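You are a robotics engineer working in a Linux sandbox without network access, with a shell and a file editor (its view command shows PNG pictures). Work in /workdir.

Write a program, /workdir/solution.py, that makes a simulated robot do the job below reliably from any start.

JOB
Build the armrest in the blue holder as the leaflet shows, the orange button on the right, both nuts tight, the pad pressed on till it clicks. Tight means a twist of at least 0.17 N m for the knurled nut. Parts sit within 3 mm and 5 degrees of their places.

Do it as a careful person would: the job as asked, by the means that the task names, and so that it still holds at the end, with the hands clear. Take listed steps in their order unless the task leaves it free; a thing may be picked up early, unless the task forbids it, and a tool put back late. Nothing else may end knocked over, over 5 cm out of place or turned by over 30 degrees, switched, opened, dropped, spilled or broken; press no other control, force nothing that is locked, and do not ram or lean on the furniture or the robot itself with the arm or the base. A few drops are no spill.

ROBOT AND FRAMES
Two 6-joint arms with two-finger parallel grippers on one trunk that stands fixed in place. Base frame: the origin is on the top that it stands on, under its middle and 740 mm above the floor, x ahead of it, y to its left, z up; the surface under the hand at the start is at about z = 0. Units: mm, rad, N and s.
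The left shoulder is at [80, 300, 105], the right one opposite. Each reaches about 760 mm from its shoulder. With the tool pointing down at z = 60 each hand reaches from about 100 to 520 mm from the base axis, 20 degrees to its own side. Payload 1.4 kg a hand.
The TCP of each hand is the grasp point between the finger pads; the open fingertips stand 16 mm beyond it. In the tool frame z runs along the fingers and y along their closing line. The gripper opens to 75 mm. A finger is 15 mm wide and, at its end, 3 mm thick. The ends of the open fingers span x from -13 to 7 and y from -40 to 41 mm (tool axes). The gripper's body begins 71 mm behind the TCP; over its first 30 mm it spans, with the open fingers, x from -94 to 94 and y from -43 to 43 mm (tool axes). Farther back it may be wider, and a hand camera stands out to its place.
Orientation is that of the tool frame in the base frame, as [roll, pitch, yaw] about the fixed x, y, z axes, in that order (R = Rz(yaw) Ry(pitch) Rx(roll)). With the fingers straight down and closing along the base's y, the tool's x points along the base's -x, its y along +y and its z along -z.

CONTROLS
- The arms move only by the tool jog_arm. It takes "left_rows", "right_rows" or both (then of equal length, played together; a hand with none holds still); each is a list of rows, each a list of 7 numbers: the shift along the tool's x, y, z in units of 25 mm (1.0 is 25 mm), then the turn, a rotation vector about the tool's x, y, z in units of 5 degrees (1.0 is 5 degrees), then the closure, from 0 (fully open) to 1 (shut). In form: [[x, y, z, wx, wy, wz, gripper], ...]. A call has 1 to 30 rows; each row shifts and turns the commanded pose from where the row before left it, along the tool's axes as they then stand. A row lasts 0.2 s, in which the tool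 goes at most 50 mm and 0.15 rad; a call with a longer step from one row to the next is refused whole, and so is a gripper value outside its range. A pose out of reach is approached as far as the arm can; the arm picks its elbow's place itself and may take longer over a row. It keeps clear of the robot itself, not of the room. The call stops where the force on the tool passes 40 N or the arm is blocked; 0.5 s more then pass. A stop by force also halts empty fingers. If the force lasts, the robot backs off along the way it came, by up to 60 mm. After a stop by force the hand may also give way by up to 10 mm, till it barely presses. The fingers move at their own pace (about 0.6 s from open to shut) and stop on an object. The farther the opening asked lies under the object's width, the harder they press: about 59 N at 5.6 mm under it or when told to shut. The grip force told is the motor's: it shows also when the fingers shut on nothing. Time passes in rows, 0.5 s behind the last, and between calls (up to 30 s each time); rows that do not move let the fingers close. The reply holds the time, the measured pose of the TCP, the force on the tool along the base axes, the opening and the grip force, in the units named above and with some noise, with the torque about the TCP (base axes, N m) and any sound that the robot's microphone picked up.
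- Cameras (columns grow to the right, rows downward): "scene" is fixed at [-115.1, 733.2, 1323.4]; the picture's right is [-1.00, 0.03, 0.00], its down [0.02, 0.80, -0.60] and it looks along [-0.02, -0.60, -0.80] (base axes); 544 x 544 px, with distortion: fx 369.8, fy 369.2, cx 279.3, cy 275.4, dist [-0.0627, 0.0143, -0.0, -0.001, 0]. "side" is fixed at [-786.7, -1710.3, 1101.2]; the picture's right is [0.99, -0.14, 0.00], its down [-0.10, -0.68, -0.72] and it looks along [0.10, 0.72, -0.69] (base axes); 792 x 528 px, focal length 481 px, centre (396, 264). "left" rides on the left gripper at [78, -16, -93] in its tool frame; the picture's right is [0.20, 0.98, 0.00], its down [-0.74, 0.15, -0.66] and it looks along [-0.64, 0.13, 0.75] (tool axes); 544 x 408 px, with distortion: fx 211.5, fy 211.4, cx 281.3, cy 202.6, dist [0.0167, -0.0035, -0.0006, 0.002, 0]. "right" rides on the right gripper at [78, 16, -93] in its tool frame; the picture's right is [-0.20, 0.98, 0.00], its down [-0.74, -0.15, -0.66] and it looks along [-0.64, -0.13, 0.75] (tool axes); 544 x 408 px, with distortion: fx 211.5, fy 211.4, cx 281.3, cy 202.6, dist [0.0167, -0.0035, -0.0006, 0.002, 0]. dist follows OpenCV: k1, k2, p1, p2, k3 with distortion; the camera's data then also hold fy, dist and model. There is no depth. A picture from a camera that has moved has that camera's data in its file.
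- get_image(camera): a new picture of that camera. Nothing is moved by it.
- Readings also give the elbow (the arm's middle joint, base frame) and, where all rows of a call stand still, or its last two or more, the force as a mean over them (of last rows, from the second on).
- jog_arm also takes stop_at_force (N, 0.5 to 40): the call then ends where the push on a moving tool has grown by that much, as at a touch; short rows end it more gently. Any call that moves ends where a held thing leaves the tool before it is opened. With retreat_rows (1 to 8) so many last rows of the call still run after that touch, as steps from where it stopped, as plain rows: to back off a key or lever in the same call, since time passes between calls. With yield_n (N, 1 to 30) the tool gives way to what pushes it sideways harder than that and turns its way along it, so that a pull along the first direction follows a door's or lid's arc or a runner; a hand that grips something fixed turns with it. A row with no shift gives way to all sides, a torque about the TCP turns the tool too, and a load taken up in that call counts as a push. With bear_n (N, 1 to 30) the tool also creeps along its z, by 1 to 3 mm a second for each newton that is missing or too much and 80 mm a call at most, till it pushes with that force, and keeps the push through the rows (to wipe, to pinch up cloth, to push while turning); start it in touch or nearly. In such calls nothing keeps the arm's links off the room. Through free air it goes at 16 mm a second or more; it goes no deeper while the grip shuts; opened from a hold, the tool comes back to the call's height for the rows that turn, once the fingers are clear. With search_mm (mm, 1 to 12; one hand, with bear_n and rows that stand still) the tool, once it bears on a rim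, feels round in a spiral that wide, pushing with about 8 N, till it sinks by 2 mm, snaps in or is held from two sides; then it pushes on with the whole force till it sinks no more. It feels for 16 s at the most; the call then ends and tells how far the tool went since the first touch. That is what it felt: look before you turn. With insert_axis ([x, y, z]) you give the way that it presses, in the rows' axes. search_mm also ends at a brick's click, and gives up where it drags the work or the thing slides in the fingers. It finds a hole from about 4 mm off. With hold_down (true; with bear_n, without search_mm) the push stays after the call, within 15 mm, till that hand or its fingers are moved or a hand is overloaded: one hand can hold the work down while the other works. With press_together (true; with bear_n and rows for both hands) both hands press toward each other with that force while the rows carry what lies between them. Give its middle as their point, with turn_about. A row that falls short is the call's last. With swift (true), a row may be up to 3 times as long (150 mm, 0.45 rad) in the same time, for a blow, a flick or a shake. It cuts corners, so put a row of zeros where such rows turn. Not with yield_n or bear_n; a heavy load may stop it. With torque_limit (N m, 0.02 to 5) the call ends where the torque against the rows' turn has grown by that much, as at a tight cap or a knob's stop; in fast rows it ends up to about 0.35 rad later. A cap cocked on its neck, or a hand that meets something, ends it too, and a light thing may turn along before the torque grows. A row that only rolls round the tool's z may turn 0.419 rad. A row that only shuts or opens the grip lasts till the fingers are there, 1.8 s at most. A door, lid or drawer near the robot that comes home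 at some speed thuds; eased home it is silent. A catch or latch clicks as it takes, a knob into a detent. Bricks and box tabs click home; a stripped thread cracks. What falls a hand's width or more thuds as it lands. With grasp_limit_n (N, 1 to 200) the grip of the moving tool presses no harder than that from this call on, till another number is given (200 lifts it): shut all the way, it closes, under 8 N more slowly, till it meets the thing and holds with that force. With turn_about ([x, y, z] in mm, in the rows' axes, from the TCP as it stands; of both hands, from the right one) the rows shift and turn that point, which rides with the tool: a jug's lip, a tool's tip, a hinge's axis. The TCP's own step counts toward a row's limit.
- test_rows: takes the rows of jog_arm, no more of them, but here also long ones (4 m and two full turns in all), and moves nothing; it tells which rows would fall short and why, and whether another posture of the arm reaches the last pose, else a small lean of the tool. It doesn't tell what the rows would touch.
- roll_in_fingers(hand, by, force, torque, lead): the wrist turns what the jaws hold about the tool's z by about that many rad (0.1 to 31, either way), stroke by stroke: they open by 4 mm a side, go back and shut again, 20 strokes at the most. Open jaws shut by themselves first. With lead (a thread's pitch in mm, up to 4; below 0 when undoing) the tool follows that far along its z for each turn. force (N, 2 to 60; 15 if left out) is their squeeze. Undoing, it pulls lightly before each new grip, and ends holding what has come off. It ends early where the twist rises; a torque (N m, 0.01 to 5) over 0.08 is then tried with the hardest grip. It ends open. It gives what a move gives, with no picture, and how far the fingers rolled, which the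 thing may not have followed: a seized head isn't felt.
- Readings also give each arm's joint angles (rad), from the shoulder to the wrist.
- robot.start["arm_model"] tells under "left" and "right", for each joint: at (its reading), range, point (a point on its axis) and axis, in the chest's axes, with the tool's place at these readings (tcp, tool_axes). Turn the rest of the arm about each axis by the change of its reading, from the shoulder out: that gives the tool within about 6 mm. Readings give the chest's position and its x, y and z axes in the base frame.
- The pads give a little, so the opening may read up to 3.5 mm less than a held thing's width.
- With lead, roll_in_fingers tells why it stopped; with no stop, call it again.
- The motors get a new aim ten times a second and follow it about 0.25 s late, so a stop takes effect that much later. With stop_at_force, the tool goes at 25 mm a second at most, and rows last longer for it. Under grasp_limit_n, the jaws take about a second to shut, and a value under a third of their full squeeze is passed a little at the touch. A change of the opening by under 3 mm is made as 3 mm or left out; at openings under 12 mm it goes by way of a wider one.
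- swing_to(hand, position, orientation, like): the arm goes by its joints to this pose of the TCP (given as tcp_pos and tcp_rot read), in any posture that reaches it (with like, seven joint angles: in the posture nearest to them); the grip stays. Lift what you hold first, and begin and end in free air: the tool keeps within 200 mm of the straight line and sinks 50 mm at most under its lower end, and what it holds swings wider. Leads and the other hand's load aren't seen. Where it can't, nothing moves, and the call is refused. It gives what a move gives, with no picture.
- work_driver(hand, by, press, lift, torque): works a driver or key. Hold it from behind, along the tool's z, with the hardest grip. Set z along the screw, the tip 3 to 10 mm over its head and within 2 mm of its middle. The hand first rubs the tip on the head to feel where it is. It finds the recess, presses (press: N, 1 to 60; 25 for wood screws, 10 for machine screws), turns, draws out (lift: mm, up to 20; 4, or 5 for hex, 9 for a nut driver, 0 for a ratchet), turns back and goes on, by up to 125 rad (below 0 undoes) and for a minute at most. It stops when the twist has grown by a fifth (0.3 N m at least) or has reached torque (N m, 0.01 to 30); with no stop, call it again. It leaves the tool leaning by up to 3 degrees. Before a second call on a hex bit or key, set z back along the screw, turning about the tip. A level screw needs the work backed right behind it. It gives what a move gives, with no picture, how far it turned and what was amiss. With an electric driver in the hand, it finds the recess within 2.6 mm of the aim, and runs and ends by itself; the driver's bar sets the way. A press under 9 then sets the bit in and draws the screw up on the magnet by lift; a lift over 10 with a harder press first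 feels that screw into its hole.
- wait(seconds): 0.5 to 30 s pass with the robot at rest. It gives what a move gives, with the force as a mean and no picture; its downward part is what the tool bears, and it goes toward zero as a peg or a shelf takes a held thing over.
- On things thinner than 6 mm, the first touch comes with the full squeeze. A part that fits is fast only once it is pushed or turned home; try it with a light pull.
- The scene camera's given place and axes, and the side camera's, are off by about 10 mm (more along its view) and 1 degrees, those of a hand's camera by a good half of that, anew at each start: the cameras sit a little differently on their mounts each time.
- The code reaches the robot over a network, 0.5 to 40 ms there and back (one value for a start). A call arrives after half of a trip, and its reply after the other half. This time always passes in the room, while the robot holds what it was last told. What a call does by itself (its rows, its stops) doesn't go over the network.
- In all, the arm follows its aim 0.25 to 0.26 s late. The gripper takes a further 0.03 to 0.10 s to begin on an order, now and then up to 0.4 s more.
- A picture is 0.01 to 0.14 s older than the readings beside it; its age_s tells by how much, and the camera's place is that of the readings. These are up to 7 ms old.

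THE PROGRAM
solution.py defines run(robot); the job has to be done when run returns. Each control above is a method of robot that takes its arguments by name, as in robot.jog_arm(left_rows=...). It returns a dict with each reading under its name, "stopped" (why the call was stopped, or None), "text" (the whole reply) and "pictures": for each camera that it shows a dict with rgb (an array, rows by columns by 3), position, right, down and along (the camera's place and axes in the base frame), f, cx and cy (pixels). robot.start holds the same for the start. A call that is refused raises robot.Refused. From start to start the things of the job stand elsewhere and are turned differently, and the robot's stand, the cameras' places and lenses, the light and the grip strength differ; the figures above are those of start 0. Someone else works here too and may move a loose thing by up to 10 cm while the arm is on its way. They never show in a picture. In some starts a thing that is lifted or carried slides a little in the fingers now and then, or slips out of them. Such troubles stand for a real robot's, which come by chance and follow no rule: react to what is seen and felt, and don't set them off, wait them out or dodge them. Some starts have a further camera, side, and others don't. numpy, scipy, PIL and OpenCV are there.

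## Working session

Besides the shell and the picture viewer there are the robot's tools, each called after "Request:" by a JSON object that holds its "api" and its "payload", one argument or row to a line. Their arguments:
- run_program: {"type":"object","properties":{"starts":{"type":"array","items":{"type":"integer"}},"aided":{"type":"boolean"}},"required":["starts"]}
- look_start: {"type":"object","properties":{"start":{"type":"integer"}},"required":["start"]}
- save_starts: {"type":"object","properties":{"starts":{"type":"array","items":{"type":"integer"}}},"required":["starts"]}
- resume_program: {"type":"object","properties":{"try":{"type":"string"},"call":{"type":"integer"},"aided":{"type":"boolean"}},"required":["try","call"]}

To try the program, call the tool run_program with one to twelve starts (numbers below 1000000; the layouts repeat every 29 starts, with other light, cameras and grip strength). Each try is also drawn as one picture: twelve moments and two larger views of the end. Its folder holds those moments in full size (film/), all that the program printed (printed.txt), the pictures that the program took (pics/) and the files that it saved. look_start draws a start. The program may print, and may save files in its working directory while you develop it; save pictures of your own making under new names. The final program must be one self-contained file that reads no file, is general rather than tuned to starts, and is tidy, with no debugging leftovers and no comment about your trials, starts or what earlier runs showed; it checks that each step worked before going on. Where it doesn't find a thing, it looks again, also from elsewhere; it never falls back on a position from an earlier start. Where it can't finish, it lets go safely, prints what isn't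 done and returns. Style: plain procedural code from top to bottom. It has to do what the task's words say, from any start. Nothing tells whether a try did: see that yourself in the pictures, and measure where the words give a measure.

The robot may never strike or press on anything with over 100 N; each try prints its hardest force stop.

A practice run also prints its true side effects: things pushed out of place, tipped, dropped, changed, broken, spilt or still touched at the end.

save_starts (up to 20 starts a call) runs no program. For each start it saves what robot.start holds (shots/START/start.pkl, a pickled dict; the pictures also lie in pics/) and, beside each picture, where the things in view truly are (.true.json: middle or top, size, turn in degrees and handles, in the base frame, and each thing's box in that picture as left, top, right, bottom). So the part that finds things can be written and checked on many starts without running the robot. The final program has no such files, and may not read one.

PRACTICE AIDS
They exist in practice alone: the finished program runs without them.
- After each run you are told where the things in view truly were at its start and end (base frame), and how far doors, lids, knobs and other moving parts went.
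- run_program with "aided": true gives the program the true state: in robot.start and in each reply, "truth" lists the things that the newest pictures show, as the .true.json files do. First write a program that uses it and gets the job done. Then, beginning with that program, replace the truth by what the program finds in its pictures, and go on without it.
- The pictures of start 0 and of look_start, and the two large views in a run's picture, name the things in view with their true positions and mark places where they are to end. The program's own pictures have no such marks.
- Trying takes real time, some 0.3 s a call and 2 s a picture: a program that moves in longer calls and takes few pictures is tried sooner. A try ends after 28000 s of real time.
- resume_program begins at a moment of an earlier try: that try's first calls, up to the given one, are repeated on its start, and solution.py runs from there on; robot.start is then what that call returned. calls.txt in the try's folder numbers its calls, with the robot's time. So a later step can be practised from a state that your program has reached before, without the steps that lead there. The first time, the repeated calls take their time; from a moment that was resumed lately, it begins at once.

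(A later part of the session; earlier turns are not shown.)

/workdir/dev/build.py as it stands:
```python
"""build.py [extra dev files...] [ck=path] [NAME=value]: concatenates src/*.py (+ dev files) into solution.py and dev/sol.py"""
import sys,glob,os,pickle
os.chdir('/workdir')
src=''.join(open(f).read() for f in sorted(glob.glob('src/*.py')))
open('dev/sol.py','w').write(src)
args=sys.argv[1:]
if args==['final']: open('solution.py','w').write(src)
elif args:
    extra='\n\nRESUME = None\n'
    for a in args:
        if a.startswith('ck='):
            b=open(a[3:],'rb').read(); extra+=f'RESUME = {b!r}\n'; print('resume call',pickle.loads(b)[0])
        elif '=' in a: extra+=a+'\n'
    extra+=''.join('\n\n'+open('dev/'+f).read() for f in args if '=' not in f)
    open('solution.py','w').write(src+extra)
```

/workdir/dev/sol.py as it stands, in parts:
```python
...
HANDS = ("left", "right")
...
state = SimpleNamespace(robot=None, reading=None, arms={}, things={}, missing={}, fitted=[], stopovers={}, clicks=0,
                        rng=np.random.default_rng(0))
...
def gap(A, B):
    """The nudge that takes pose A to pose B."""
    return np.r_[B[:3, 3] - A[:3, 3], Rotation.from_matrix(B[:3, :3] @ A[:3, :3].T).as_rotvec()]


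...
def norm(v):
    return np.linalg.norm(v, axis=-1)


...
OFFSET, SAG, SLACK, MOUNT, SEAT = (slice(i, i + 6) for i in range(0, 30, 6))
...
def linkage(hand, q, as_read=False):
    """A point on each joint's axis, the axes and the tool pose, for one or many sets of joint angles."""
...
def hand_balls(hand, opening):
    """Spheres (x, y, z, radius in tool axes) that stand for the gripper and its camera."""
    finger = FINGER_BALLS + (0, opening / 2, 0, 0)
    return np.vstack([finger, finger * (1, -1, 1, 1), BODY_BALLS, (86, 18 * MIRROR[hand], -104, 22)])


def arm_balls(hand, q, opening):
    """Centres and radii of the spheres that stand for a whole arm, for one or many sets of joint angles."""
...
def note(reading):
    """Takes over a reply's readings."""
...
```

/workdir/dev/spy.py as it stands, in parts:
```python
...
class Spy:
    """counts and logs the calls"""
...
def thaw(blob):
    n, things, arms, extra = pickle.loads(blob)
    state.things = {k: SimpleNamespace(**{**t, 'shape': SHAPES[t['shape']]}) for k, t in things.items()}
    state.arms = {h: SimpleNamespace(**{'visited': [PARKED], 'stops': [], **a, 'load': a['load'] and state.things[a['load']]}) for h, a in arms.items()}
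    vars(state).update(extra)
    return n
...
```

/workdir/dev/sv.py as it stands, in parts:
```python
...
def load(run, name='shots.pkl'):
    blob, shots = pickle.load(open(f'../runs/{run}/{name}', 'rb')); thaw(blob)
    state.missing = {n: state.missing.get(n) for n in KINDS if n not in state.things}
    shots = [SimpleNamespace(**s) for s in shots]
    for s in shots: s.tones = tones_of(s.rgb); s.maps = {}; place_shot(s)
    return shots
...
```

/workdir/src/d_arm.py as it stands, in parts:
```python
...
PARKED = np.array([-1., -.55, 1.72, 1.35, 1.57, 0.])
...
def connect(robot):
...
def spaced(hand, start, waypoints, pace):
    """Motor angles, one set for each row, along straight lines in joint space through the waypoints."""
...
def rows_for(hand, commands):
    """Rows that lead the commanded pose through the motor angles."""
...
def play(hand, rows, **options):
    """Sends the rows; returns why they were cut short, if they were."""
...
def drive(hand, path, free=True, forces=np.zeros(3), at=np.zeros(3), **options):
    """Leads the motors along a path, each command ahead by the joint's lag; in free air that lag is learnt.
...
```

Request:
{"api": "run_program", "payload": {
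  "starts": [146,147,148,149,151,152]
}}

```text
start 146: the program ran to its end; ended at 1500 s after 826 calls; force stops 0; side effects: none; picture: runs/041_start146/film.png
truly, at the start (base frame, mm): arm bracket middle [228.0, 346.0, 83.0], turned 124.0 degrees; guide sleeve middle [259.0, 172.0, 20.0], turned 137.0 degrees; arm column middle [442.0, 8.0, 68.0], turned -101.0 degrees; height button middle [282.0, -87.0, 19.0], turned -18.0 degrees; head cover middle [345.0, -235.0, 13.0], turned -100.0 degrees; knurled nut middle [165.0, -157.0, 6.0], turned -122.0 degrees; knurled nut middle [165.0, -273.0, 6.0], turned -65.0 degrees; arm pad middle [449.0, -210.0, 16.0], turned -95.0 degrees; column stand middle [366.0, 300.0, 16.0], turned -90.0 degrees; fittings board middle [256.0, -230.0, 6.0], turned -90.0 degrees; leaflet middle [607.0, -246.0, 133.0], turned -91.0 degrees
truly, at the end (base frame, mm): arm bracket middle [334.0, 0.0, 95.0], turned -91.0 degrees; guide sleeve middle [276.0, 0.0, 80.0], turned 90.0 degrees; arm column middle [276.0, 1.0, 168.0], turned -91.0 degrees; height button middle [275.0, -46.0, 198.0], turned -50.0 degrees; head cover middle [276.0, 1.0, 211.0], turned -91.0 degrees; knurled nut middle [275.0, -74.0, 229.0], turned -101.0 degrees; knurled nut middle [277.0, 76.0, 229.0], turned -54.0 degrees; arm pad middle [276.0, 1.0, 233.0], turned -91.0 degrees; column stand middle [366.0, 300.0, 16.0], turned -90.0 degrees; fittings board middle [256.0, -230.0, 6.0], turned -90.0 degrees
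bracket does not go onto the holder. / SOUND 823 heard: snap / ALL DONE
done 9 calls 826 cpu 260 MB 762

start 147: the program ran to its end; ended at 1975 s after 1169 calls; force stops 0; side effects: none; picture: runs/041_start147/film.png
truly, at the start (base frame, mm): arm bracket middle [142.0, 99.0, 83.0], turned 84.0 degrees; guide sleeve middle [214.0, -6.0, 20.0], turned -132.0 degrees; arm column middle [227.0, 330.0, 18.0], turned -83.0 degrees; height button middle [346.0, -211.0, 19.0], turned -42.0 degrees; head cover middle [432.0, 52.0, 13.0], turned 74.0 degrees; arm pad middle [412.0, -389.0, 16.0], turned -96.0 degrees; column stand middle [346.0, 246.0, 16.0], turned -52.0 degrees; leaflet middle [592.0, -404.0, 133.0], turned -94.0 degrees; fittings board middle [202.0, -211.0, 6.0], turned -90.0 degrees
truly, at the end (base frame, mm): arm bracket middle [334.0, -100.0, 95.0], turned -91.0 degrees; guide sleeve middle [276.0, -100.0, 80.0], turned -90.0 degrees; arm column middle [276.0, -99.0, 168.0], turned -91.0 degrees; height button middle [275.0, -146.0, 198.0], turned -102.0 degrees; head cover middle [277.0, -100.0, 211.0], turned 89.0 degrees; arm pad middle [277.0, -100.0, 233.0], turned 89.0 degrees; fittings board middle [202.0, -211.0, 6.0], turned -90.0 degrees; column stand middle [346.0, 246.0, 16.0], turned -52.0 degrees
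button does not go onto the column. / button does not go onto the column. / Trying again: no hand can take the spring to its seat. / spring is not where it was. / spring is not where it was. / spring is not where it was. / first nut is not where it was. / SOUND 1166 heard: snap / ALL DONE
done 9 calls 1169 cpu 313 MB 649

start 148: the program ran to its end; ended at 528 s after 244 calls; force stops 0; side effects: ar bracket on the floor; picture: runs/041_start148/film.png
truly, at the start (base frame, mm): arm bracket middle [495.0, 296.0, 83.0], turned 73.0 degrees; guide sleeve middle [301.0, 334.0, 20.0], turned 15.0 degrees; arm column middle [192.0, 390.0, 68.0], turned 94.0 degrees; height button middle [168.0, 136.0, 19.0], turned -43.0 degrees; head cover middle [338.0, -115.0, 13.0], turned -94.0 degrees; arm pad middle [440.0, -57.0, 16.0], turned -85.0 degrees; column stand middle [366.0, 500.0, 16.0], turned -90.0 degrees; fittings board middle [256.0, -30.0, 6.0], turned -90.0 degrees; leaflet middle [608.0, 24.0, 133.0], turned -91.0 degrees
truly, at the end (base frame, mm): arm bracket middle [586.0, -659.0, -717.0], turned -2.0 degrees; guide sleeve middle [301.0, 334.0, 20.0], turned 15.0 degrees; arm column middle [192.0, 390.0, 68.0], turned 94.0 degrees; height button middle [168.0, 136.0, 19.0], turned -43.0 degrees; head cover middle [338.0, -115.0, 13.0], turned -94.0 degrees; arm pad middle [440.0, -57.0, 16.0], turned -85.0 degrees; column stand middle [366.0, 500.0, 16.0], turned -90.0 degrees
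STOP 100 stopped in row 3 (right hand): the arm was blocked; the comma / right hand met something. / STOP 103 stopped in row 4 (right hand): the arm was blocked; the comma / STOP 105 stopped in row 30 (right hand): the arm was blocked; the comm / right arm was stopped on its way. / SOUND 115 heard: thud, thud / bracket is not where it was. / raise Trouble(f"the {name} is nowhere to be seen") / <run_path>.Trouble: the bracket is nowhere to be seen
done 0 calls 244 cpu 211 MB 478

start 149: the program ran to its end; ended at 1410 s after 749 calls; force stops 0; side effects: none; picture: runs/041_start149/film.png
truly, at the start (base frame, mm): arm bracket middle [195.0, 69.0, 83.0], turned -157.0 degrees; guide sleeve middle [221.0, 286.0, 20.0], turned -147.0 degrees; arm column middle [568.0, 52.0, 68.0], turned 59.0 degrees; height button middle [112.0, -159.0, 19.0], turned 128.0 degrees; button spring middle [432.0, -86.0, 6.0], turned -20.0 degrees; head cover middle [349.0, -266.0, 13.0], turned 87.0 degrees; knurled nut middle [373.0, -139.0, 6.0], turned -45.0 degrees; knurled nut middle [259.0, -371.0, 11.0], turned 15.0 degrees; arm pad middle [437.0, -283.0, 16.0], turned 90.0 degrees; fittings board middle [242.0, -261.0, 6.0], turned -85.0 degrees; leaflet middle [615.0, -390.0, 133.0], turned -90.0 degrees; column stand middle [475.0, 100.0, 16.0], turned -53.0 degrees
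truly, at the end (base frame, mm): arm bracket middle [335.0, -50.0, 95.0], turned -91.0 degrees; guide sleeve middle [276.0, -50.0, 80.0], turned 90.0 degrees; arm column middle [276.0, -50.0, 168.0], turned -91.0 degrees; height button middle [275.0, -97.0, 198.0], turned -164.0 degrees; head cover middle [276.0, -50.0, 211.0], turned 89.0 degrees; knurled nut middle [278.0, 25.0, 229.0], turned 120.0 degrees; arm pad middle [276.0, -50.0, 233.0], turned 89.0 degrees; fittings board middle [242.0, -261.0, 6.0], turned -85.0 degrees
SOUND 84 the right forearm leant on something, up to 5 N / SOUND 86 the right forearm leant on something, up to 5 N / spring is not where it was. / SOUND 746 heard: snap / ALL DONE
done 9 calls 749 cpu 211 MB 768

start 151: the program ran to its end; ended at 744 s after 425 calls; force stops 0; side effects: ar column on the floor; picture: runs/041_start151/film.png
truly, at the start (base frame, mm): arm bracket middle [538.0, 230.0, 83.0], turned -78.0 degrees; guide sleeve middle [349.0, 368.0, 20.0], turned -161.0 degrees; arm column middle [173.0, 483.0, 68.0], turned 65.0 degrees; height button middle [172.0, 122.0, 27.0], turned -38.0 degrees; head cover middle [333.0, -47.0, 13.0], turned -83.0 degrees; knurled nut middle [271.0, -218.0, 6.0], turned -99.0 degrees; arm pad middle [437.0, -66.0, 16.0], turned -93.0 degrees; column stand middle [366.0, 500.0, 16.0], turned -90.0 degrees; leaflet middle [604.0, -71.0, 133.0], turned -92.0 degrees; fittings board middle [189.0, 57.0, 6.0], turned -55.0 degrees
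truly, at the end (base frame, mm): arm bracket middle [335.0, 200.0, 95.0], turned -90.0 degrees; guide sleeve middle [277.0, 200.0, 80.0], turned -90.0 degrees; arm column middle [-109.0, -1334.0, -722.0], turned 156.0 degrees; height button middle [172.0, 122.0, 27.0], turned -38.0 degrees; button spring middle [121.0, -95.0, 6.0], turned 133.0 degrees; head cover middle [333.0, -47.0, 13.0], turned -83.0 degrees; knurled nut middle [271.0, -218.0, 6.0], turned -99.0 degrees; arm pad middle [437.0, -66.0, 16.0], turned -93.0 degrees; fittings board middle [189.0, 57.0, 6.0], turned -55.0 degrees; leaflet middle [604.0, -71.0, 133.0], turned -92.0 degrees; column stand middle [366.0, 500.0, 16.0], turned -90.0 degrees
column has slid in the fingers. / column does not go onto the bracket. / column has slid in the fingers. / SOUND 300 heard: thud, thud / raise Trouble(f"the {name} is nowhere to be seen") / <run_path>.Trouble: the column is nowhere to be seen
done 2 calls 425 cpu 209 MB 595

start 152: the program ran to its end; ended at 1856 s after 1030 calls; force stops 0; side effects: none; picture: runs/041_start152/film.png
truly, at the start (base frame, mm): arm bracket middle [122.0, 175.0, 83.0], turned -29.0 degrees; guide sleeve middle [231.0, 264.0, 20.0], turned -93.0 degrees; arm column middle [598.0, 311.0, 18.0], turned 106.0 degrees; height button middle [226.0, 39.0, 19.0], turned 62.0 degrees; button spring middle [493.0, 136.0, 6.0], turned 103.0 degrees; head cover middle [348.0, -118.0, 13.0], turned -97.0 degrees; knurled nut middle [150.0, -73.0, 6.0], turned 122.0 degrees; knurled nut middle [112.0, -184.0, 6.0], turned 167.0 degrees; arm pad middle [445.0, -134.0, 16.0], turned -96.0 degrees; column stand middle [444.0, 287.0, 16.0], turned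 -89.0 degrees; leaflet middle [621.0, -194.0, 133.0], turned -92.0 degrees; fittings board middle [256.0, -130.0, 6.0], turned -90.0 degrees
truly, at the end (base frame, mm): arm bracket middle [334.0, 100.0, 95.0], turned -91.0 degrees; guide sleeve middle [276.0, 100.0, 80.0], turned -91.0 degrees; arm column middle [276.0, 101.0, 168.0], turned -91.0 degrees; height button middle [276.0, 54.0, 198.0], turned 143.0 degrees; head cover middle [275.0, 101.0, 211.0], turned -91.0 degrees; knurled nut middle [277.0, 176.0, 229.0], turned 148.0 degrees; knurled nut middle [275.0, 26.0, 229.0], turned -156.0 degrees; arm pad middle [275.0, 101.0, 233.0], turned -91.0 degrees; column stand middle [444.0, 287.0, 16.0], turned -89.0 degrees; fittings board middle [256.0, -130.0, 6.0], turned -90.0 degrees
bracket does not go onto the holder. / bracket does not go onto the holder. / STOP 346 stopped in row 6 (left hand): the held thing left the tool; t / left arm was stopped on its way. / column has slipped out of the fingers. / STOP 398 stopped in row 8 (left hand): the held thing left the tool; t / left arm was stopped on its way. / column has slipped out of the fingers. / SOUND 1027 heard: snap / ALL DONE
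done 9 calls 1030 cpu 374 MB 891
```

```bash
cd /workdir/runs; ls -d 04*; sed -n 1,60p 041_start148/log.txt | cut -c1-220
```

```text
040_start121
041_start146
041_start147
041_start148
041_start149
041_start151
041_start152
lea 0.67; hol 0.76; pad 0.91; col 0.77; cov 0.86; boa 0.75; sta 0.71; bra 0.74; but 0.77; sle 0.78; fir 0.86; sec 0.82; spr 0.68; MISSING []
== checkpoint survey call 73 t 160.3 cpu 89
  inspect bracket left 3 [482.42 293.25  82.75] 0 False 0.74
move bracket right 10.8 6.0 [491.49 310.06   0.  ] [-1.    0.    0.09]
  pick bracket [  0.91 282.6 ] [-0.31 -0.69  0.34  0.08 -0.02 -0.01] 85
  pick bracket [  0.96 284.98] [-4.41  1.46  0.31 -0.03  0.21  0.2 ] 90
  width 5.8 [-0.34 -0.61 -3.2   0.    0.01 -0.  ]
  in hand 0.96 [0.06 0.29 0.62 0.08 0.91 0.2 ] 97
  in hand 0.95 [ 0.01 -0.1   0.12 -0.06  0.2   0.01] 99
   STOP 100 stopped in row 3 (right hand): the arm was blocked; the commanded pose is now the measured one
Trying again: the right hand met something.
  in hand 0.95 [ 0.02  0.12  0.18 -0.01 -0.2   0.02] 102
   STOP 103 stopped in row 4 (right hand): the arm was blocked; the commanded pose is now the measured one
   STOP 105 stopped in row 30 (right hand): the arm was blocked; the commanded pose is now the measured one
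Trying again: the right arm was stopped on its way.
  in hand 0.9 [-0.34 -2.21 -2.52 -0.67 -0.03 -0.91] 107
  in hand 0.88 [-0.17 -0.16 -1.5   0.15  0.38 -0.19] 109
  on table [-3.12 -0.02 -2.51 -0.    0.02 -0.  ]
   SOUND 115 heard: thud, thud
  bracket    111  | [ 484 -428   82] y-0 t0 c0.33 s0.21 m0.07 | [ 511 -427   82] y180 t0 c0.33 s0.17 m0.06 | [ 454 -423   61] y130 t90 c0.38 s0.16 m0.05
Trying again: the bracket is not where it was.
  bracket    125  | [ 325 -486   23] y0 t90 c0.25 s0.41 m0.09 | [ 340 -486   23] y-180 t90 c0.29 s0.33 m0.08 | [ 338 -481   29] y-0 t90 c0.29 s0.31 m0.08
  bracket    139  | [ 353 -429   81] y0 t0 c0.34 s0.25 m0.09 | [ 330 -429   81] y180 t0 c0.34 s0.19 m0.07 | [ 387 -424   59] y-170 t90 c0.35 s0.22 m0.06
  bracket    176  | [ 110 -430   80] y-179 t0 c0.32 s0.24 m0.08 | [ 614 -426   82] y0 t0 c0.47 s0.15 m0.07 | [ 602 -427   81] y-180 t0 c0.47 s0.15 m0.07
  bracket    211  | [ 178 -430   80] y180 t0 c0.34 s0.22 m0.08 | [ 626 -424   60] y164 t90 c0.38 s0.22 m0.07 | [ 626 -425   60] y157 t90 c0.34 s0.21 m0.06
Traceback (most recent call last):
  File "solution.py", line 2306, in run
    fit_part(step)
    ~~~~~~~~^^^^^^
  File "solution.py", line 2115, in fit_part
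    seek(name)
    ~~~~^^^^^^
  File "solution.py", line 1538, in seek
    raise Trouble(f"the {name} is nowhere to be seen")
<run_path>.Trouble: the bracket is nowhere to be seen
```

```bash
cd /workdir/runs; grep -n "checkpoint sleeve " -A75 041_start151/log.txt | cut -c1-200; grep -n "leant" -B6 -A6 041_start149/log.txt | cut -c1-200
```

```text
39:== checkpoint sleeve call 172 t 293.3 cpu 112
40-  inspect column left 3 [176.99 485.93  67.12] 0 False 0.69
41-  holes [0.11 0.72]
42-move column left 19.2 56.0 [412.29  95.8    0.  ] [ 0.64  0.   -0.77]
43-  pick column [   0.75 1125.1 ] [ 0.35 -0.9  -0.74  0.08  0.04 -0.24] 183
44-  pick column [  0.85 912.87] [-0.22 -0.82 -1.21 -0.03  0.13  0.07] 185
45-  width 55.8 [ 0.62 -0.28 -0.31 -0.   -0.    0.  ]
46-  in hand 0.89 [ 0.48 -0.03  0.23  0.16  0.03  0.01] 189
47-  in hand 0.89 [-0.23  0.2  -0.17 -0.11 -0.17 -0.08] 192
48-  on table [-0.38 -0.28  1.84 -0.01  0.01  0.  ]
49-  inspect column left 3 [412.02  94.72  66.75] 0 False 0.75
50-  holes [0.75 0.08]
51-move column right 12.7 40.0 None [-0.77  0.   -0.64]
52-  pick column [  0.83 576.47] [ 1.12 -2.19  0.45  0.02  0.03 -0.15] 208
53-  pick column [  0.82 631.65] [ 2.15 -2.91  0.87 -0.05 -0.12  0.01] 211
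54-  width 39.6 [-0.86  0.87  1.1  -0.    0.01 -0.01]
55-  in hand 0.88 [ 0.03 -0.64 -1.49 -0.02  0.08 -0.36] 217
56-== checkpoint column_held call 217 t 409.2 cpu 138
57-  in hand 0.83 [ 0.8   0.39 -0.45 -0.15  0.13 -0.07] 219
58-  in hand 0.52 [ 30.92  -0.07 -21.52  -0.04  19.07  -0.58] 224
59-  guide column [  4.2  38.4 -74.9  19.7  -1.   -1. ] [[0.32, 0.85], [0.68, 0.76]] 224
60-Trying again: the column has slid in the fingers.
61-  in hand 0.75 [-0.75  0.18  1.22  0.15 -0.23  0.52] 225
62-  in hand 0.8 [ 0.13  0.03 -0.25  0.02  0.22  0.07] 229
63-  in hand 0.57 [ 0.14 -0.02  0.18 -0.04  0.27 -0.01] 236
64-  guide column [ -0.9   3.  -81.8   2.   -0.7   0.4] [[0.71, 0.29, 0.51], [0.31, 0.78, 0.78]] 236
65-  guide column [ -2.3  15.3 -99.    4.    1.2  -0.1] [[0.73, 0.77], [0.0, 0.89]] 239
66-  guide column [ -0.2   0.6 -84.2   1.4  -0.5  -0.3] [[0.75, 0.75], [0.19, 0.9]] 242
67-  guide column [ -1.   -1.9 -85.3   0.9  -0.2  -0.4] [[0.76, 0.76], [0.25, 0.91]] 245
68-  guide column [  0.   -0.3 -83.5   1.4  -0.4  -0.2] [[0.77, 0.77], [0.38, 0.91]] 248
69-  guide column [ -1.2  -1.5 -75.5   0.5   0.3  -0.3] [[0.77, 0.78], [0.0, 0.89]] 251
70-  guide column [ -0.8  -3.1 -82.3   0.1   0.5  -0.2] [[0.76, 0.73], [0.98, 0.91]] 254
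71-  guide column [ -1.3  -2.6 -82.    0.2   0.5  -0.1] [[0.76, 0.7], [0.46, 0.91]] 257
72-  guide column [ -0.8  -2.4 -81.8   0.2   0.4  -0.1] [[0.76, 0.7], [0.93, 0.91]] 260
73-  guide column [ -1.7  -1.9 -81.1   0.3   0.8  -0.1] [[0.76, 0.76], [0.45, 0.91]] 263
74-  guide column [ -1.1  -1.3 -80.5   0.5   0.4   0. ] [[0.77, 0.78], [0.12, 0.91]] 266
75-  guide column [ -1.5  -2.  -75.9   0.3   0.4   0.2] [[0.76, 0.77], [0.0, 0.9]] 269
76-  guide column [ -1.6  -1.3 -81.3   0.4   0.6   0.4] [[0.77, 0.78], [0.0, 0.92]] 272
77-  guide column [ -0.7  -0.4 -80.3   0.6   0.2   0.2] [[0.77, 0.8], [0.17, 0.91]] 275
78-  guide column [  0.   -3.1 -76.8  -0.4   0.5  -0.4] [[0.77, 0.78], [0.0, 0.89]] 278
79-Trying again: the column does not go onto the bracket.
80-  in hand 0.77 [ 0.08 -0.1  -0.06 -0.01  0.11 -0.05] 280
81-  in hand 0.77 [ 0.04 -0.02 -0.04  0.04 -0.03  0.02] 284
82-  in hand 0.44 [ 24.76   2.13 -45.25   0.14  26.46   0.97] 290
83-  guide column [  2.5  50.3 -77.9  27.4  -1.1   0.2] [[0.35, 0.8, 0.79], [0.0, 0.73, 0.8]] 290
84-Trying again: the column has slid in the fingers.
85-  in hand 0.69 [-0.49  0.87 -1.06  0.48  0.67  0.99] 291
86-  in hand 0.7 [-0.16  0.02  0.22 -0.08  0.01  0.04] 296
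87-  on table [-1.49 -0.24  1.35  0.    0.01 -0.  ]
88-   SOUND 300 heard: thud, thud
89-  column     167  | [ 377 -433   19] y-0 t86 c0.20 s0.18 m0.03 | [ 516 -478   67] y-1 t0 c0.26 s0.11 m0.03 | [ 534 -479   67] y-0 t0 c0.26 s0.09 m0.02
90-  column     175  | [ 435 -437    7] y-0 t88L c0.21 s0.19 m0.03 | [ 466 -435   19] y180 t86 c0.22 s0.15 m0.03 | [ 456 -435   19] y-0 t86 c0.22 s0.15 m0.03
91-  column     191  | [ 259 -529   81] y128 t1L c0.25 s0.15 m0.04 | [ 259 -527   83] y-45 t1L c0.25 s0.13 m0.03 | [ 430 -425   16] y-89 t86 c0.23 s0.12 m0.02
92-  column     209 
93-Traceback (most recent call last):
94-  File "solution.py", line 2306, in run
95-    fit_part(step)
96-    ~~~~~~~~^^^^^^
97-  File "solution.py", line 2115, in fit_part
98-    seek(name)
99-    ~~~~^^^^^^
100-  File "solution.py", line 1538, in seek
101-    raise Trouble(f"the {name} is nowhere to be seen")
102-<run_path>.Trouble: the column is nowhere to be seen
1-lea 0.59; pad 0.96; col 0.80; cov 0.87; boa 0.73; sta 0.73; bra 0.81; hol 0.76; but 0.76; sle 0.80; fir 0.82; sec 0.65; spr 0.66; MISSING []
2-== checkpoint survey call 75 t 157.2 cpu 85
3-  inspect bracket left 3 [207.62  68.55  82.26] 0 False 0.8
4-move bracket right 6.5 6.0 None [-0.57  0.   -0.82]
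5:   SOUND 84 the right forearm leant on something, up to 5 N
6-  pick bracket [  0.82 586.38] [-1.19  0.41  0.25 -0.16  0.1   0.09] 85
7:   SOUND 86 the right forearm leant on something, up to 5 N
8-  pick bracket [  0.79 728.29] [-0.6   0.63  0.6  -0.16  0.2  -0.14] 87
9-  width 5.7 [ 0.5  -0.66 -1.23 -0.   -0.01 -0.01]
10-  in hand 0.78 [-1.43 -0.01  1.44 -0.01 -0.68  0.03] 94
11-== checkpoint bracket_held call 94 t 209.3 cpu 93
12-  in hand 0.84 [ 0.06  0.11  0.03 -0.09  0.04 -0.01] 96
13-  guide bracket [  0.2   0.3 -42.3  -0.1  -0.1   0.1] [[0.83, 0.79], [0.61, 0.76]] 100
```

```bash
cd /workdir/dev; cat > j.py <<'E'
"""j.py RUNDIR a b: joint readings of the moves a..b"""
import pickle, sys
L,F=pickle.load(open(f'../runs/{sys.argv[1]}/log.pkl','rb')); a,b=map(int,sys.argv[2:4])
for x in L:
    if a<=x['n']<=b and x['name']!='get_image':
        r=x['r']; h='left' if 'left_rows' in x['kw'] or x['kw'].get('hand')=='left' else 'right'; o={'left':'right','right':'left'}[h]
        print(x['n'],x['name'][:3],h[0],len(x['kw'].get(h+'_rows',[])),r['t'],r[h+'_joint angles'],r[h+'_tcp_pos'],r[h+'_ft_force'],r[h+'_width'],'|',r[o+'_joint angles'][:5],'LEAN'*('leant' in r['text']),'STOP'*bool(r['stopped']))
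E
python j.py 041_start149 80 96; python j.py 041_start148 82 106
```

```text
81 jog l 19 181.5 [1.192, 0.063, 0.0, 1.854, 1.239, 1.607, -0.442] [173.7, 81.9, 103.3] [1.2, 0.6, 3.3] 74.9 | [-0.986, -0.579, 0.0, 1.726, 1.367]  
83 jog l 26 193.2 [-1.002, -0.562, 0.0, 1.728, 1.401, 1.607, 0.106] [153.1, 448.0, 254.4] [2.1, -2.1, -5.0] 74.9 | [-0.988, -0.579, 0.0, 1.726, 1.368]  
84 jog r 29 199.8 [1.435, 0.36, 0.0, 1.157, 1.267, 2.084, 1.011] [165.1, 105.1, 195.3] [2.4, -10.0, -6.3] 23.7 | [-1.005, -0.562, 0.0, 1.724, 1.403] LEAN 
86 jog r 6 201.6 [1.426, 0.396, 0.0, 1.22, 1.175, 2.066, 0.97] [169.0, 116.0, 165.1] [-2.0, 0.6, 4.2] 23.7 | [-1.005, -0.562, 0.0, 1.724, 1.403] LEAN 
88 jog r 4 203.0 [1.401, 0.407, 0.0, 1.246, 1.133, 2.065, 0.955] [179.1, 118.5, 155.8] [-0.1, 0.2, 2.8] 23.7 | [-1.005, -0.562, 0.0, 1.723, 1.403]  
89 jog r 3 204.1 [1.396, 0.407, 0.0, 1.246, 1.133, 2.042, 0.946] [178.6, 118.4, 155.3] [-1.2, -1.5, -1.2] 23.7 | [-1.007, -0.562, 0.0, 1.723, 1.405]  
90 jog r 3 205.3 [1.398, 0.405, 0.0, 1.246, 1.147, 2.044, 0.962] [177.0, 116.0, 154.6] [0.3, -3.8, -2.4] 23.7 | [-1.007, -0.562, 0.0, 1.723, 1.405]  
91 jog r 3 206.4 [1.398, 0.407, 0.0, 1.246, 1.131, 2.042, 0.955] [177.1, 119.3, 155.7] [-0.9, -1.6, -0.4] 23.7 | [-1.007, -0.562, 0.0, 1.723, 1.405]  
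92 jog r 1 207.4 [1.398, 0.407, 0.0, 1.246, 1.133, 2.044, 0.948] [177.6, 118.6, 155.5] [-0.2, -2.1, 0.0] 5.7 | [-1.007, -0.562, 0.0, 1.721, 1.405]  
93 jog r 7 209.3 [1.391, 0.429, 0.0, 1.054, 1.288, 2.044, 0.941] [180.2, 116.0, 194.6] [-2.5, -9.6, -12.8] 5.7 | [-1.007, -0.562, 0.0, 1.721, 1.405]  
95 jog r 22 214.6 [0.693, 0.031, 0.0, 1.45, 1.278, 1.117, -0.728] [280.1, -57.0, 219.1] [4.4, 5.2, -0.4] 5.7 | [-1.007, -0.562, 0.0, 1.719, 1.405]  
82 jog l 13 205.1 [-1.021, -0.574, 0.0, 1.717, 1.3, 1.534, -0.002] [167.0, 463.6, 271.0] [2.7, -2.2, -4.3] 75.0 | [-1.019, -0.571, 0.0, 1.705, 1.307]  
83 jog r 30 212.0 [0.63, 0.874, 0.0, 1.147, -0.663, 0.922, 0.059] [547.7, 183.2, 221.2] [-11.0, -6.7, -1.8] 24.0 | [-1.025, -0.576, 0.0, 1.714, 1.304]  
84 jog r 3 213.1 [0.721, 1.016, 0.0, 1.098, -0.726, 0.99, 0.106] [522.8, 233.7, 164.3] [-8.4, -6.9, 1.0] 24.0 | [-1.025, -0.576, 0.0, 1.714, 1.304]  
86 jog r 6 214.9 [0.74, 1.127, 0.0, 0.836, -0.606, 1.026, 0.101] [535.5, 256.0, 181.7] [-11.4, -10.7, 0.4] 24.0 | [-1.025, -0.576, 0.0, 1.714, 1.304]  
87 jog r 4 216.2 [0.742, 1.131, 0.0, 0.831, -0.593, 1.018, 0.098] [533.3, 257.9, 179.5] [-11.8, -11.4, 0.3] 24.0 | [-1.025, -0.576, 0.0, 1.714, 1.304]  
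88 jog r 4 217.5 [0.744, 1.143, 0.0, 0.817, -0.592, 1.014, 0.101] [533.6, 259.2, 176.4] [-12.1, -10.9, 0.8] 24.0 | [-1.025, -0.576, 0.0, 1.714, 1.304]  
89 jog r 4 218.8 [0.745, 1.148, 0.0, 0.826, -0.585, 1.023, 0.105] [533.5, 259.8, 167.0] [1.9, 1.9, 1.6] 24.0 | [-1.025, -0.576, 0.0, 1.712, 1.304]  
91 jog r 4 220.4 [0.761, 1.229, 0.0, 0.654, -0.501, 1.033, 0.103] [534.0, 274.4, 172.2] [-11.2, -12.1, 0.6] 24.0 | [-1.025, -0.576, 0.0, 1.712, 1.304]  
92 jog r 4 221.7 [0.759, 1.234, 0.0, 0.641, -0.489, 1.031, 0.105] [534.9, 274.0, 173.0] [6.4, 6.2, 0.5] 24.0 | [-1.026, -0.576, 0.0, 1.712, 1.306]  
93 jog r 4 223.1 [0.759, 1.232, 0.0, 0.646, -0.457, 1.023, 0.096] [534.0, 273.4, 165.1] [-4.5, -3.3, -1.0] 24.0 | [-1.026, -0.576, 0.0, 1.712, 1.306]  
94 jog r 4 224.5 [0.757, 1.232, 0.0, 0.644, -0.483, 1.026, 0.098] [535.1, 273.4, 171.2] [1.8, 1.8, 1.0] 24.0 | [-1.026, -0.576, 0.0, 1.712, 1.306]  
95 jog r 1 225.5 [0.757, 1.234, 0.0, 0.641, -0.483, 1.03, 0.098] [536.0, 273.2, 171.9] [3.4, 2.5, 1.9] 5.8 | [-1.026, -0.576, 0.0, 1.71, 1.306]  
96 jog r 8 227.6 [0.752, 1.225, 0.0, 0.499, -0.337, 1.03, 0.098] [538.4, 269.6, 211.8] [-13.7, -12.5, -7.1] 5.8 | [-1.026, -0.576, 0.0, 1.71, 1.306]  
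98 jog r 5 229.2 [0.89, 1.121, 0.0, 0.812, -0.536, 1.257, 0.08] [485.0, 312.2, 185.9] [12.4, 15.9, -5.6] 5.8 | [-1.026, -0.576, 0.0, 1.71, 1.306]  
100 jog r 3 230.8 [0.885, 1.127, 0.0, 0.876, -0.641, 1.278, 0.086] [490.5, 306.7, 174.8] [0.2, -0.8, 0.2] 5.8 | [-1.025, -0.576, 0.0, 1.71, 1.304]  STOP
101 swi r 0 231.6 [0.883, 1.122, 0.0, 0.878, -0.644, 1.281, 0.084] [491.1, 305.8, 178.5] [-1.8, -1.8, -5.9] 5.8 | [-1.025, -0.576, 0.0, 1.71, 1.304]  
103 jog r 4 233.5 [0.885, 1.127, 0.0, 0.867, -0.62, 1.288, 0.086] [492.2, 306.5, 175.1] [2.7, 2.1, 0.7] 5.9 | [-1.025, -0.576, 0.0, 1.71, 1.304]  STOP
104 swi r 0 234.3 [0.883, 1.121, 0.0, 0.871, -0.623, 1.29, 0.084] [492.8, 305.9, 177.9] [-1.4, -2.2, -5.8] 5.8 | [-1.025, -0.576, 0.0, 1.71, 1.304]  
105 jog r 30 243.6 [0.241, 0.206, 0.0, 1.419, -1.093, 1.346, 0.202] [512.7, -141.6, 590.1] [-0.6, 0.6, -1.7] 5.8 | [-1.025, -0.576, 0.0, 1.71, 1.304]  STOP
106 swi r 0 244.4 [0.241, 0.222, 0.0, 1.428, -1.058, 1.34, 0.202] [528.1, -137.4, 573.5] [2.0, 1.8, -5.9] 5.8 | [-1.025, -0.576, 0.0, 1.71, 1.304]  
```

```bash
cd /workdir/dev; cat > t.py <<'E'
exec(open('sol.py').read()); exec(open('lib.py').read()); exec(open('spy.py').read())
import glob
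for run,ns in (('041_start149',(84,86,88)),('037_start121',(284,286,289,294))):
    thaw(open(f'../runs/{run}/ck_bracket.pkl','rb').read()); L,F=pickle.load(open(f'../runs/{run}/log.pkl','rb'))
    for x in L:
        if x['n'] in ns:
            note(x['r']); a=state.arms['right']; c,r=arm_balls('right',a.q,24); d=norm(c[:,:2])-r; i=d.argmin(); print(run,x['n'],a.q[0].round(3),i-len(c),c[i],d[i].round(1))
for q in ((1.412,.637,1.021,.648,1.876,.4),(1.405,.635,1.011,.653,1.88,.4),(1.395,.738,.953,.62,1.84,.39)):
    c,r=arm_balls('right',np.array(q)+state.arms['right'].errors[OFFSET],24); d=norm(c[:,:2])-r; i=d.argmin(); print('040',q[0],i-len(c),c[i],d[i].round(1))
for d in sorted(glob.glob('../runs/041*')+glob.glob('../runs/032*')):
    thaw(open(d+'/ck_survey.pkl','rb').read()) if glob.glob(d+'/ck_survey.pkl') else None
    out=[]
    for x in pickle.load(open(d+'/lags.pkl','rb')):
        g=gap(*linkage(x['hand'],np.array([x['motors'],x['command']]),True)[2]); out.append((norm(g[:3]).round(),(norm(g[3:])).round(2),x['n']))
    L,F=pickle.load(open(d+'/log.pkl','rb')); near=[]
    for x in L:
        if x['name']=='jog_arm':
            note(x['r'])
            for h in HANDS:
                c,r=arm_balls(h,state.arms[h].q,24); near.append(((norm(c[:,:2])-r).min().round(),x['n']))
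    print(d[-12:],[tuple(map(float,o)) for o in sorted(out)[-3:]],[tuple(map(int,o)) for o in sorted(near)[:3]])
E
OPENBLAS_NUM_THREADS=1 python t.py
```

```text
041_start149 84 1.414 -11 [ 95.79 -21.21 415.33] 58.1
041_start149 86 1.41 -11 [ 99.86  -6.94 394.68] 60.1
041_start149 88 1.388 -11 [107.31  -4.14 387.99] 67.4
037_start121 284 1.33 -9 [121.49 -37.57 364.19] 87.2
037_start121 286 1.359 -9 [119.83 -11.56 341.04] 80.4
037_start121 289 1.355 -8 [113.38 -45.47 341.4 ] 82.2
037_start121 294 1.352 -8 [114.41 -45.24 338.64] 83.0
040 1.412 -9 [107.71 -36.22 365.76] 73.6
040 1.405 -9 [109.31 -37.6  367.15] 75.6
040 1.395 -9 [117.2  -15.61 345.93] 78.2
032_start118 [(12.0, 0.03, 169.0), (12.0, 0.06, 22.0), (13.0, 0.05, 90.0)] [(51, 14), (58, 12), (61, 153)]
032_start121 [(29.0, 0.15, 220.0), (32.0, 0.13, 250.0), (35.0, 0.17, 252.0)] [(39, 14), (47, 12), (52, 460)]
032_start123 [(59.0, 0.2, 151.0), (61.0, 0.2, 182.0), (62.0, 0.19, 142.0)] [(50, 39), (50, 377), (56, 145)]
032_start125 [(31.0, 0.06, 860.0), (32.0, 0.11, 88.0), (35.0, 0.12, 95.0)] [(46, 14), (56, 536), (57, 12)]
032_start139 [(40.0, 0.16, 128.0), (40.0, 0.19, 166.0), (45.0, 0.2, 218.0)] [(55, 35), (56, 112), (57, 37)]
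032_start140 [(22.0, 0.12, 93.0), (41.0, 0.11, 90.0), (41.0, 0.12, 6.0)] [(51, 126), (61, 132), (63, 134)]
041_start146 [(46.0, 0.17, 180.0), (46.0, 0.19, 165.0), (51.0, 0.17, 202.0)] [(52, 305), (53, 652), (53, 655)]
041_start147 [(36.0, 0.14, 92.0), (37.0, 0.12, 256.0), (39.0, 0.14, 95.0)] [(60, 1121), (63, 82), (66, 79)]
041_start148 [(29.0, 0.12, 110.0), (67.0, 0.18, 96.0), (115.0, 0.28, 98.0)] [(60, 199), (62, 39), (63, 154)]
041_start149 [(26.0, 0.14, 97.0), (32.0, 0.07, 194.0), (43.0, 0.2, 717.0)] [(52, 359), (58, 84), (58, 253)]
041_start151 [(33.0, 0.11, 230.0), (35.0, 0.11, 228.0), (51.0, 0.14, 89.0)] [(67, 45), (67, 412), (68, 26)]
041_start152 [(61.0, 0.21, 209.0), (62.0, 0.2, 237.0), (63.0, 0.19, 174.0)] [(45, 516), (46, 515), (60, 90)]
```

```bash
cd /workdir/dev; cat > t.py <<'E'
import json,cv2,numpy as np
def ray(f,uv):
    j=json.load(open(f)); K=np.array([[j['f'],0,j['cx']],[0,j.get('fy',j['f']),j['cy']],[0,0,1.]])
    p=cv2.undistortPoints(np.array([[uv]],float),K,np.array(j.get('dist',[0]*5),float))[0,0]
    d=np.r_[p,1]@np.array([j['right'],j['down'],j['along']]); return np.array(j['position']),d/np.linalg.norm(d)
for n,a,b in (('tip',(238.6,180.2),(363.8,137.5)),('top',(259.8,158.9),(352.2,126.2)),('mid',(269.8,202.1),(347.2,154.8)),('low',(265.9,277.5),(362.6,223)),('base',(268.7,293),(361.7,234))):
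    A=np.zeros((3,3)); B=np.zeros(3)
    for o,d in (ray('../runs/039_start121/pics/010_side.json',a),ray('../runs/039_start121/pics/009_scene.json',b)):
        M=np.eye(3)-np.outer(d,d); A+=M; B+=M@o
    print(n,np.linalg.solve(A,B).round())
E
python t.py; python - <<'E'
import pickle
L,F=pickle.load(open('../runs/041_start148/log.pkl','rb'))
for x in L:
    if x['n'] in (100,105): print(x['r']['text'][-900:]); print(x['kw']['right_rows'][-4:])
E
```

```text
tip [-89.  38. 588.]
top [-162.    1.  670.]
mid [-164.    6.  518.]
low [-18.   9.  67.]
base [-10.  16. -26.]
t: 230.8
left_tcp_pos: [166.1, 463.3, 272.6]
left_tcp_rot: [-3.114, 0.703, -2.133]
left_ft_force: [1.3, 0.2, -0.2]
left_ft_torque: [0.04, 0.01, 0.03]
left_width: 75.0
left_gripper_force: 0.1
left_joint angles: [-1.025, -0.576, 0.0, 1.71, 1.304, 1.532, -0.012]
left_elbow: [-4.0, 194.0, 325.7]
right_tcp_pos: [490.5, 306.7, 174.8]
right_tcp_rot: [0.12, 1.372, 1.307]
right_ft_force: [0.2, -0.8, 0.2]
right_ft_torque: [-0.33, 0.15, 0.02]
right_width: 5.8
right_gripper_force: 51.6
right_joint angles: [0.885, 1.127, 0.0, 0.876, -0.641, 1.278, 0.086]
right_elbow: [223.8, -99.9, 218.0]
right joints allow a turn about the tool's z of: [1.92, -2.094]
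chest position: [0.0, 0.1, 104.9]
chest axes: [[1.0, 0.0, 0.0], [0.0, 1.0, 0.0], [0.0, 0.0, 1.0]]
stops so far: 1
stopped in row 3 (right hand): the arm was blocked; the commanded pose is now the measured one
[[np.float64(0.292), np.float64(0.032), np.float64(-0.0), np.float64(-0.003437746770784939), np.float64(0.09969465635276324), np.float64(0.05042028597151245), 1.0], [np.float64(0.11199999999999999), np.float64(-0.3), np.float64(-0.304), np.float64(0.17074142294898534), np.float64(-0.3391910147174474), np.float64(-0.17647100090029355), 1.0], [0.0, 0.0, 0.0, 0.0, 0.0, 0.0, 1.0]]
t: 243.6
left_tcp_pos: [166.1, 463.3, 272.6]
left_tcp_rot: [-3.114, 0.703, -2.133]
left_ft_force: [0.0, 0.0, -0.1]
left_ft_torque: [-0.03, -0.02, 0.02]
left_width: 75.0
left_gripper_force: 0.1
left_joint angles: [-1.025, -0.576, 0.0, 1.71, 1.304, 1.532, -0.012]
left_elbow: [-4.0, 194.0, 325.7]
right_tcp_pos: [512.7, -141.6, 590.1]
right_tcp_rot: [-0.103, 0.565, 0.476]
right_ft_force: [-0.6, 0.6, -1.7]
right_ft_torque: [-0.19, 0.29, -0.09]
right_width: 5.8
right_gripper_force: 51.8
right_joint angles: [0.241, 0.206, 0.0, 1.419, -1.093, 1.346, 0.202]
right_elbow: [132.0, -282.0, 364.0]
right joints allow a turn about the tool's z of: [1.745, -2.094]
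chest position: [-0.1, 0.1, 104.9]
chest axes: [[1.0, -0.0001, -0.0001], [0.0001, 1.0, 0.0], [0.0001, 0.0, 1.0]]
stops so far: 3
stopped in row 30 (right hand): the arm was blocked; the commanded pose is now the measured one
[[np.float64(-0.7040000000000001), np.float64(-0.35600000000000004), np.float64(0.012), np.float64(0.07792226013779195), np.float64(-0.2910625599264582), np.float64(-0.29220847551671986), 1.0], [np.float64(-0.7), np.float64(-0.34), np.float64(0.02), np.float64(0.06760901982543714), np.float64(-0.2887707287459349), np.float64(-0.29450030669724314), 1.0], [np.float64(-0.696), np.float64(-0.32), np.float64(0.016), np.float64(0.05958761069360562), np.float64(-0.28533298197514995), np.float64(-0.2956462222875048), 1.0], [np.float64(-0.688), np.float64(-0.3), np.float64(0.024), np.float64(0.04812845479098915), np.float64(-0.28189523520436505), np.float64(-0.2967921378777664), 1.0]]
```

```bash
cd /workdir; cat > dev/x_lean.py <<'E'
def run(robot):
    connect(Spy(robot))
    def go(hand, *qs):
        s = drive(hand, spaced(hand, state.arms[hand].motors, [np.array(q, float) for q in qs], .7))
        if s or 'leant' in state.reading['text']: print(state.robot.n, hand, state.reading['left_joint angles'], state.reading['right_joint angles']); return True
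    for hand in HANDS:
        play(hand, rows_for(hand, [state.arms[hand].motors - (0, .4, 0, 0, 0, 0)]))
    for left in ((-1.4, .5, 1.0, 1.0, 1.57, 0), PARKED):
        go('left', left)
        for B in ((1.363, .634, 1.03, .646, 1.878, .401), (1.363, .3, 1.1, 1.2, 1.57, 0), (1.363, -.1, 1.1, 1.2, 1.57, 0)):
            A = np.array(B) - (.3, .1, 0, 0, 0, 0)
            go('right', A)
            for d in np.arange(0, .3, .04):
                if go('right', np.array(B) + (d, 0, 0, 0, 0, 0)): break
            else: print('free to', state.reading['right_joint angles'])
            go('right', A)
E
python dev/build.py lib.py spy.py x_lean.py && echo ok
```

```text
ok
```

Request:
{"api": "run_program", "payload": {
  "starts": [121]
}}

```text
start 121: the program ran to its end; ended at 89 s after 57 calls; force stops 0; side effects: none; picture: runs/042_start121/film.png
truly, at the start (base frame, mm): arm bracket middle [511.0, 195.0, 83.0], turned 37.0 degrees; guide sleeve middle [167.0, 369.0, 20.0], turned 74.0 degrees; arm column middle [221.0, 478.0, 80.0], turned -171.0 degrees; height button middle [344.0, 0.0, 19.0], turned -101.0 degrees; head cover middle [330.0, -146.0, 13.0], turned -89.0 degrees; knurled nut middle [63.0, -97.0, 6.0], turned -57.0 degrees; arm pad middle [433.0, -129.0, 16.0], turned -79.0 degrees; column stand middle [246.0, 423.0, 16.0], turned -95.0 degrees; leaflet middle [605.0, -180.0, 133.0], turned -90.0 degrees; fittings board middle [256.0, -130.0, 6.0], turned -90.0 degrees
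truly, at the end (base frame, mm): arm bracket middle [511.0, 195.0, 83.0], turned 37.0 degrees; guide sleeve middle [167.0, 369.0, 20.0], turned 74.0 degrees; arm column middle [221.0, 478.0, 80.0], turned -171.0 degrees; height button middle [344.0, 0.0, 19.0], turned -101.0 degrees; head cover middle [330.0, -146.0, 13.0], turned -89.0 degrees; knurled nut middle [63.0, -97.0, 6.0], turned -57.0 degrees; arm pad middle [433.0, -129.0, 16.0], turned -79.0 degrees; column stand middle [246.0, 423.0, 16.0], turned -95.0 degrees; fittings board middle [256.0, -130.0, 6.0], turned -90.0 degrees
   SHORT 10 out of reach, approached as far as the arm can: row 2 (row 2: the arm would meet the other arm; short by 24.0 mm and 0.035 rad)
11 right [-1.405, 0.487, 0.0, 0.974, 1.004, 1.593, -0.002] [1.518, 0.632, 0.0, 1.045, 0.642, 1.874, 0.401]
free to [1.644, 0.295, 0.0, 1.101, 1.199, 1.567, 0.002]
free to [1.641, -0.101, 0.0, 1.105, 1.196, 1.571, -0.002]
   SHORT 38 out of reach, approached as far as the arm can: row 2 (row 2: the arm would meet the other arm; short by 13.0 mm and 0.017 rad)
39 right [-1.007, -0.56, 0.0, 1.714, 1.344, 1.562, 0.014] [1.454, 0.627, 0.0, 1.031, 0.644, 1.878, 0.403]
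   SHORT 45 out of reach, approached as far as the arm can: row 2 (row 2: the arm would meet the other arm; short by 14.0 mm and 0.035 rad)
46 right [-1.007, -0.559, 0.0, 1.716, 1.344, 1.56, 0.014] [1.44, 0.302, 0.0, 1.107, 1.196, 1.569, 0.002]
free to [1.642, -0.103, 0.0, 1.105, 1.19, 1.567, 0.0]
```

```bash
cd /workdir/dev; cat > t.py <<'E'
exec(open('sol.py').read()); exec(open('lib.py').read()); exec(open('spy.py').read())
import glob, collections
n0=len(hand_balls('left',50)); cat=np.array(['H']*n0+['W']*5+['F']*7+['U']*6)
def pairs():
    (c,r),(c2,r2)=[arm_balls(h,state.arms[h].q,state.arms[h].opening) for h in HANDS]
    D=norm(c[:,None]-c2)-r[:,None]-r2; out={}
    for a in 'HWFU':
        for b in 'HWFU':
            k=''.join(sorted(a+b)); out[k]=min(out.get(k,999),D[np.ix_(cat==a,cat==b)].min())
    return out
best=collections.defaultdict(list)
for d in sorted(glob.glob('../runs/041*')+glob.glob('../runs/03[12]*')):
    f=glob.glob(d+'/ck_*.pkl')
    if not f: continue
    thaw(open(f[0],'rb').read()); L,F=pickle.load(open(d+'/log.pkl','rb')); m={}
    for x in L:
        if x['name']=='jog_arm':
            note(x['r']); p=pairs()
            if 'leant' in x['r']['text'] or 'meet the other' in x['r']['text']: print(d[-12:],x['n'],'leant' in x['r']['text'],{k:round(v) for k,v in p.items() if v<110})
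            else:
                for k,v in p.items(): m[k]=min(m.get(k,999),v)
    for k,v in m.items(): best[k].append(round(v))
for k,v in best.items(): print(k,sorted(v)[:8])
thaw(open('../runs/037_start121/ck_bracket.pkl','rb').read())
for l,r in (((-1.405,.487,.974,1.004,1.593,0),(1.518,.632,1.045,.642,1.874,.4)),((-1.007,-.56,1.714,1.344,1.56,0),(1.454,.627,1.031,.644,1.878,.4)),((-1.007,-.56,1.714,1.344,1.56,0),(1.44,.302,1.107,1.196,1.569,0)),((-1.007,-.56,1.714,1.344,1.56,0),(1.642,-.103,1.105,1.19,1.567,0))):
    for h,q in zip(HANDS,(l,r)): state.arms[h].q=np.array(q); state.arms[h].opening=75
    print({k:round(v) for k,v in pairs().items() if v<130})
E
OPENBLAS_NUM_THREADS=1 python t.py
```

```text
031_start116 407 True {}
031_start117 561 True {}
031_start117 567 True {}
031_start117 740 True {}
031_start117 804 True {}
031_start117 806 True {}
031_start117 808 True {}
031_start117 810 True {}
031_start117 831 True {}
031_start117 843 True {}
031_start122 277 True {}
031_start122 279 True {}
031_start122 503 True {'UW': 103}
031_start122 507 True {}
031_start127 994 True {}Traceback (most recent call last):
  File "/workdir/dev/t.py", line 15, in <module>
    thaw(open(f[0],'rb').read()); L,F=pickle.load(open(d+'/log.pkl','rb')); m={}
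                                                  ~~~~^^^^^^^^^^^^^^^^^^^
FileNotFoundError: [Errno 2] No such file or directory: '../runs/031_start129/log.pkl'
```

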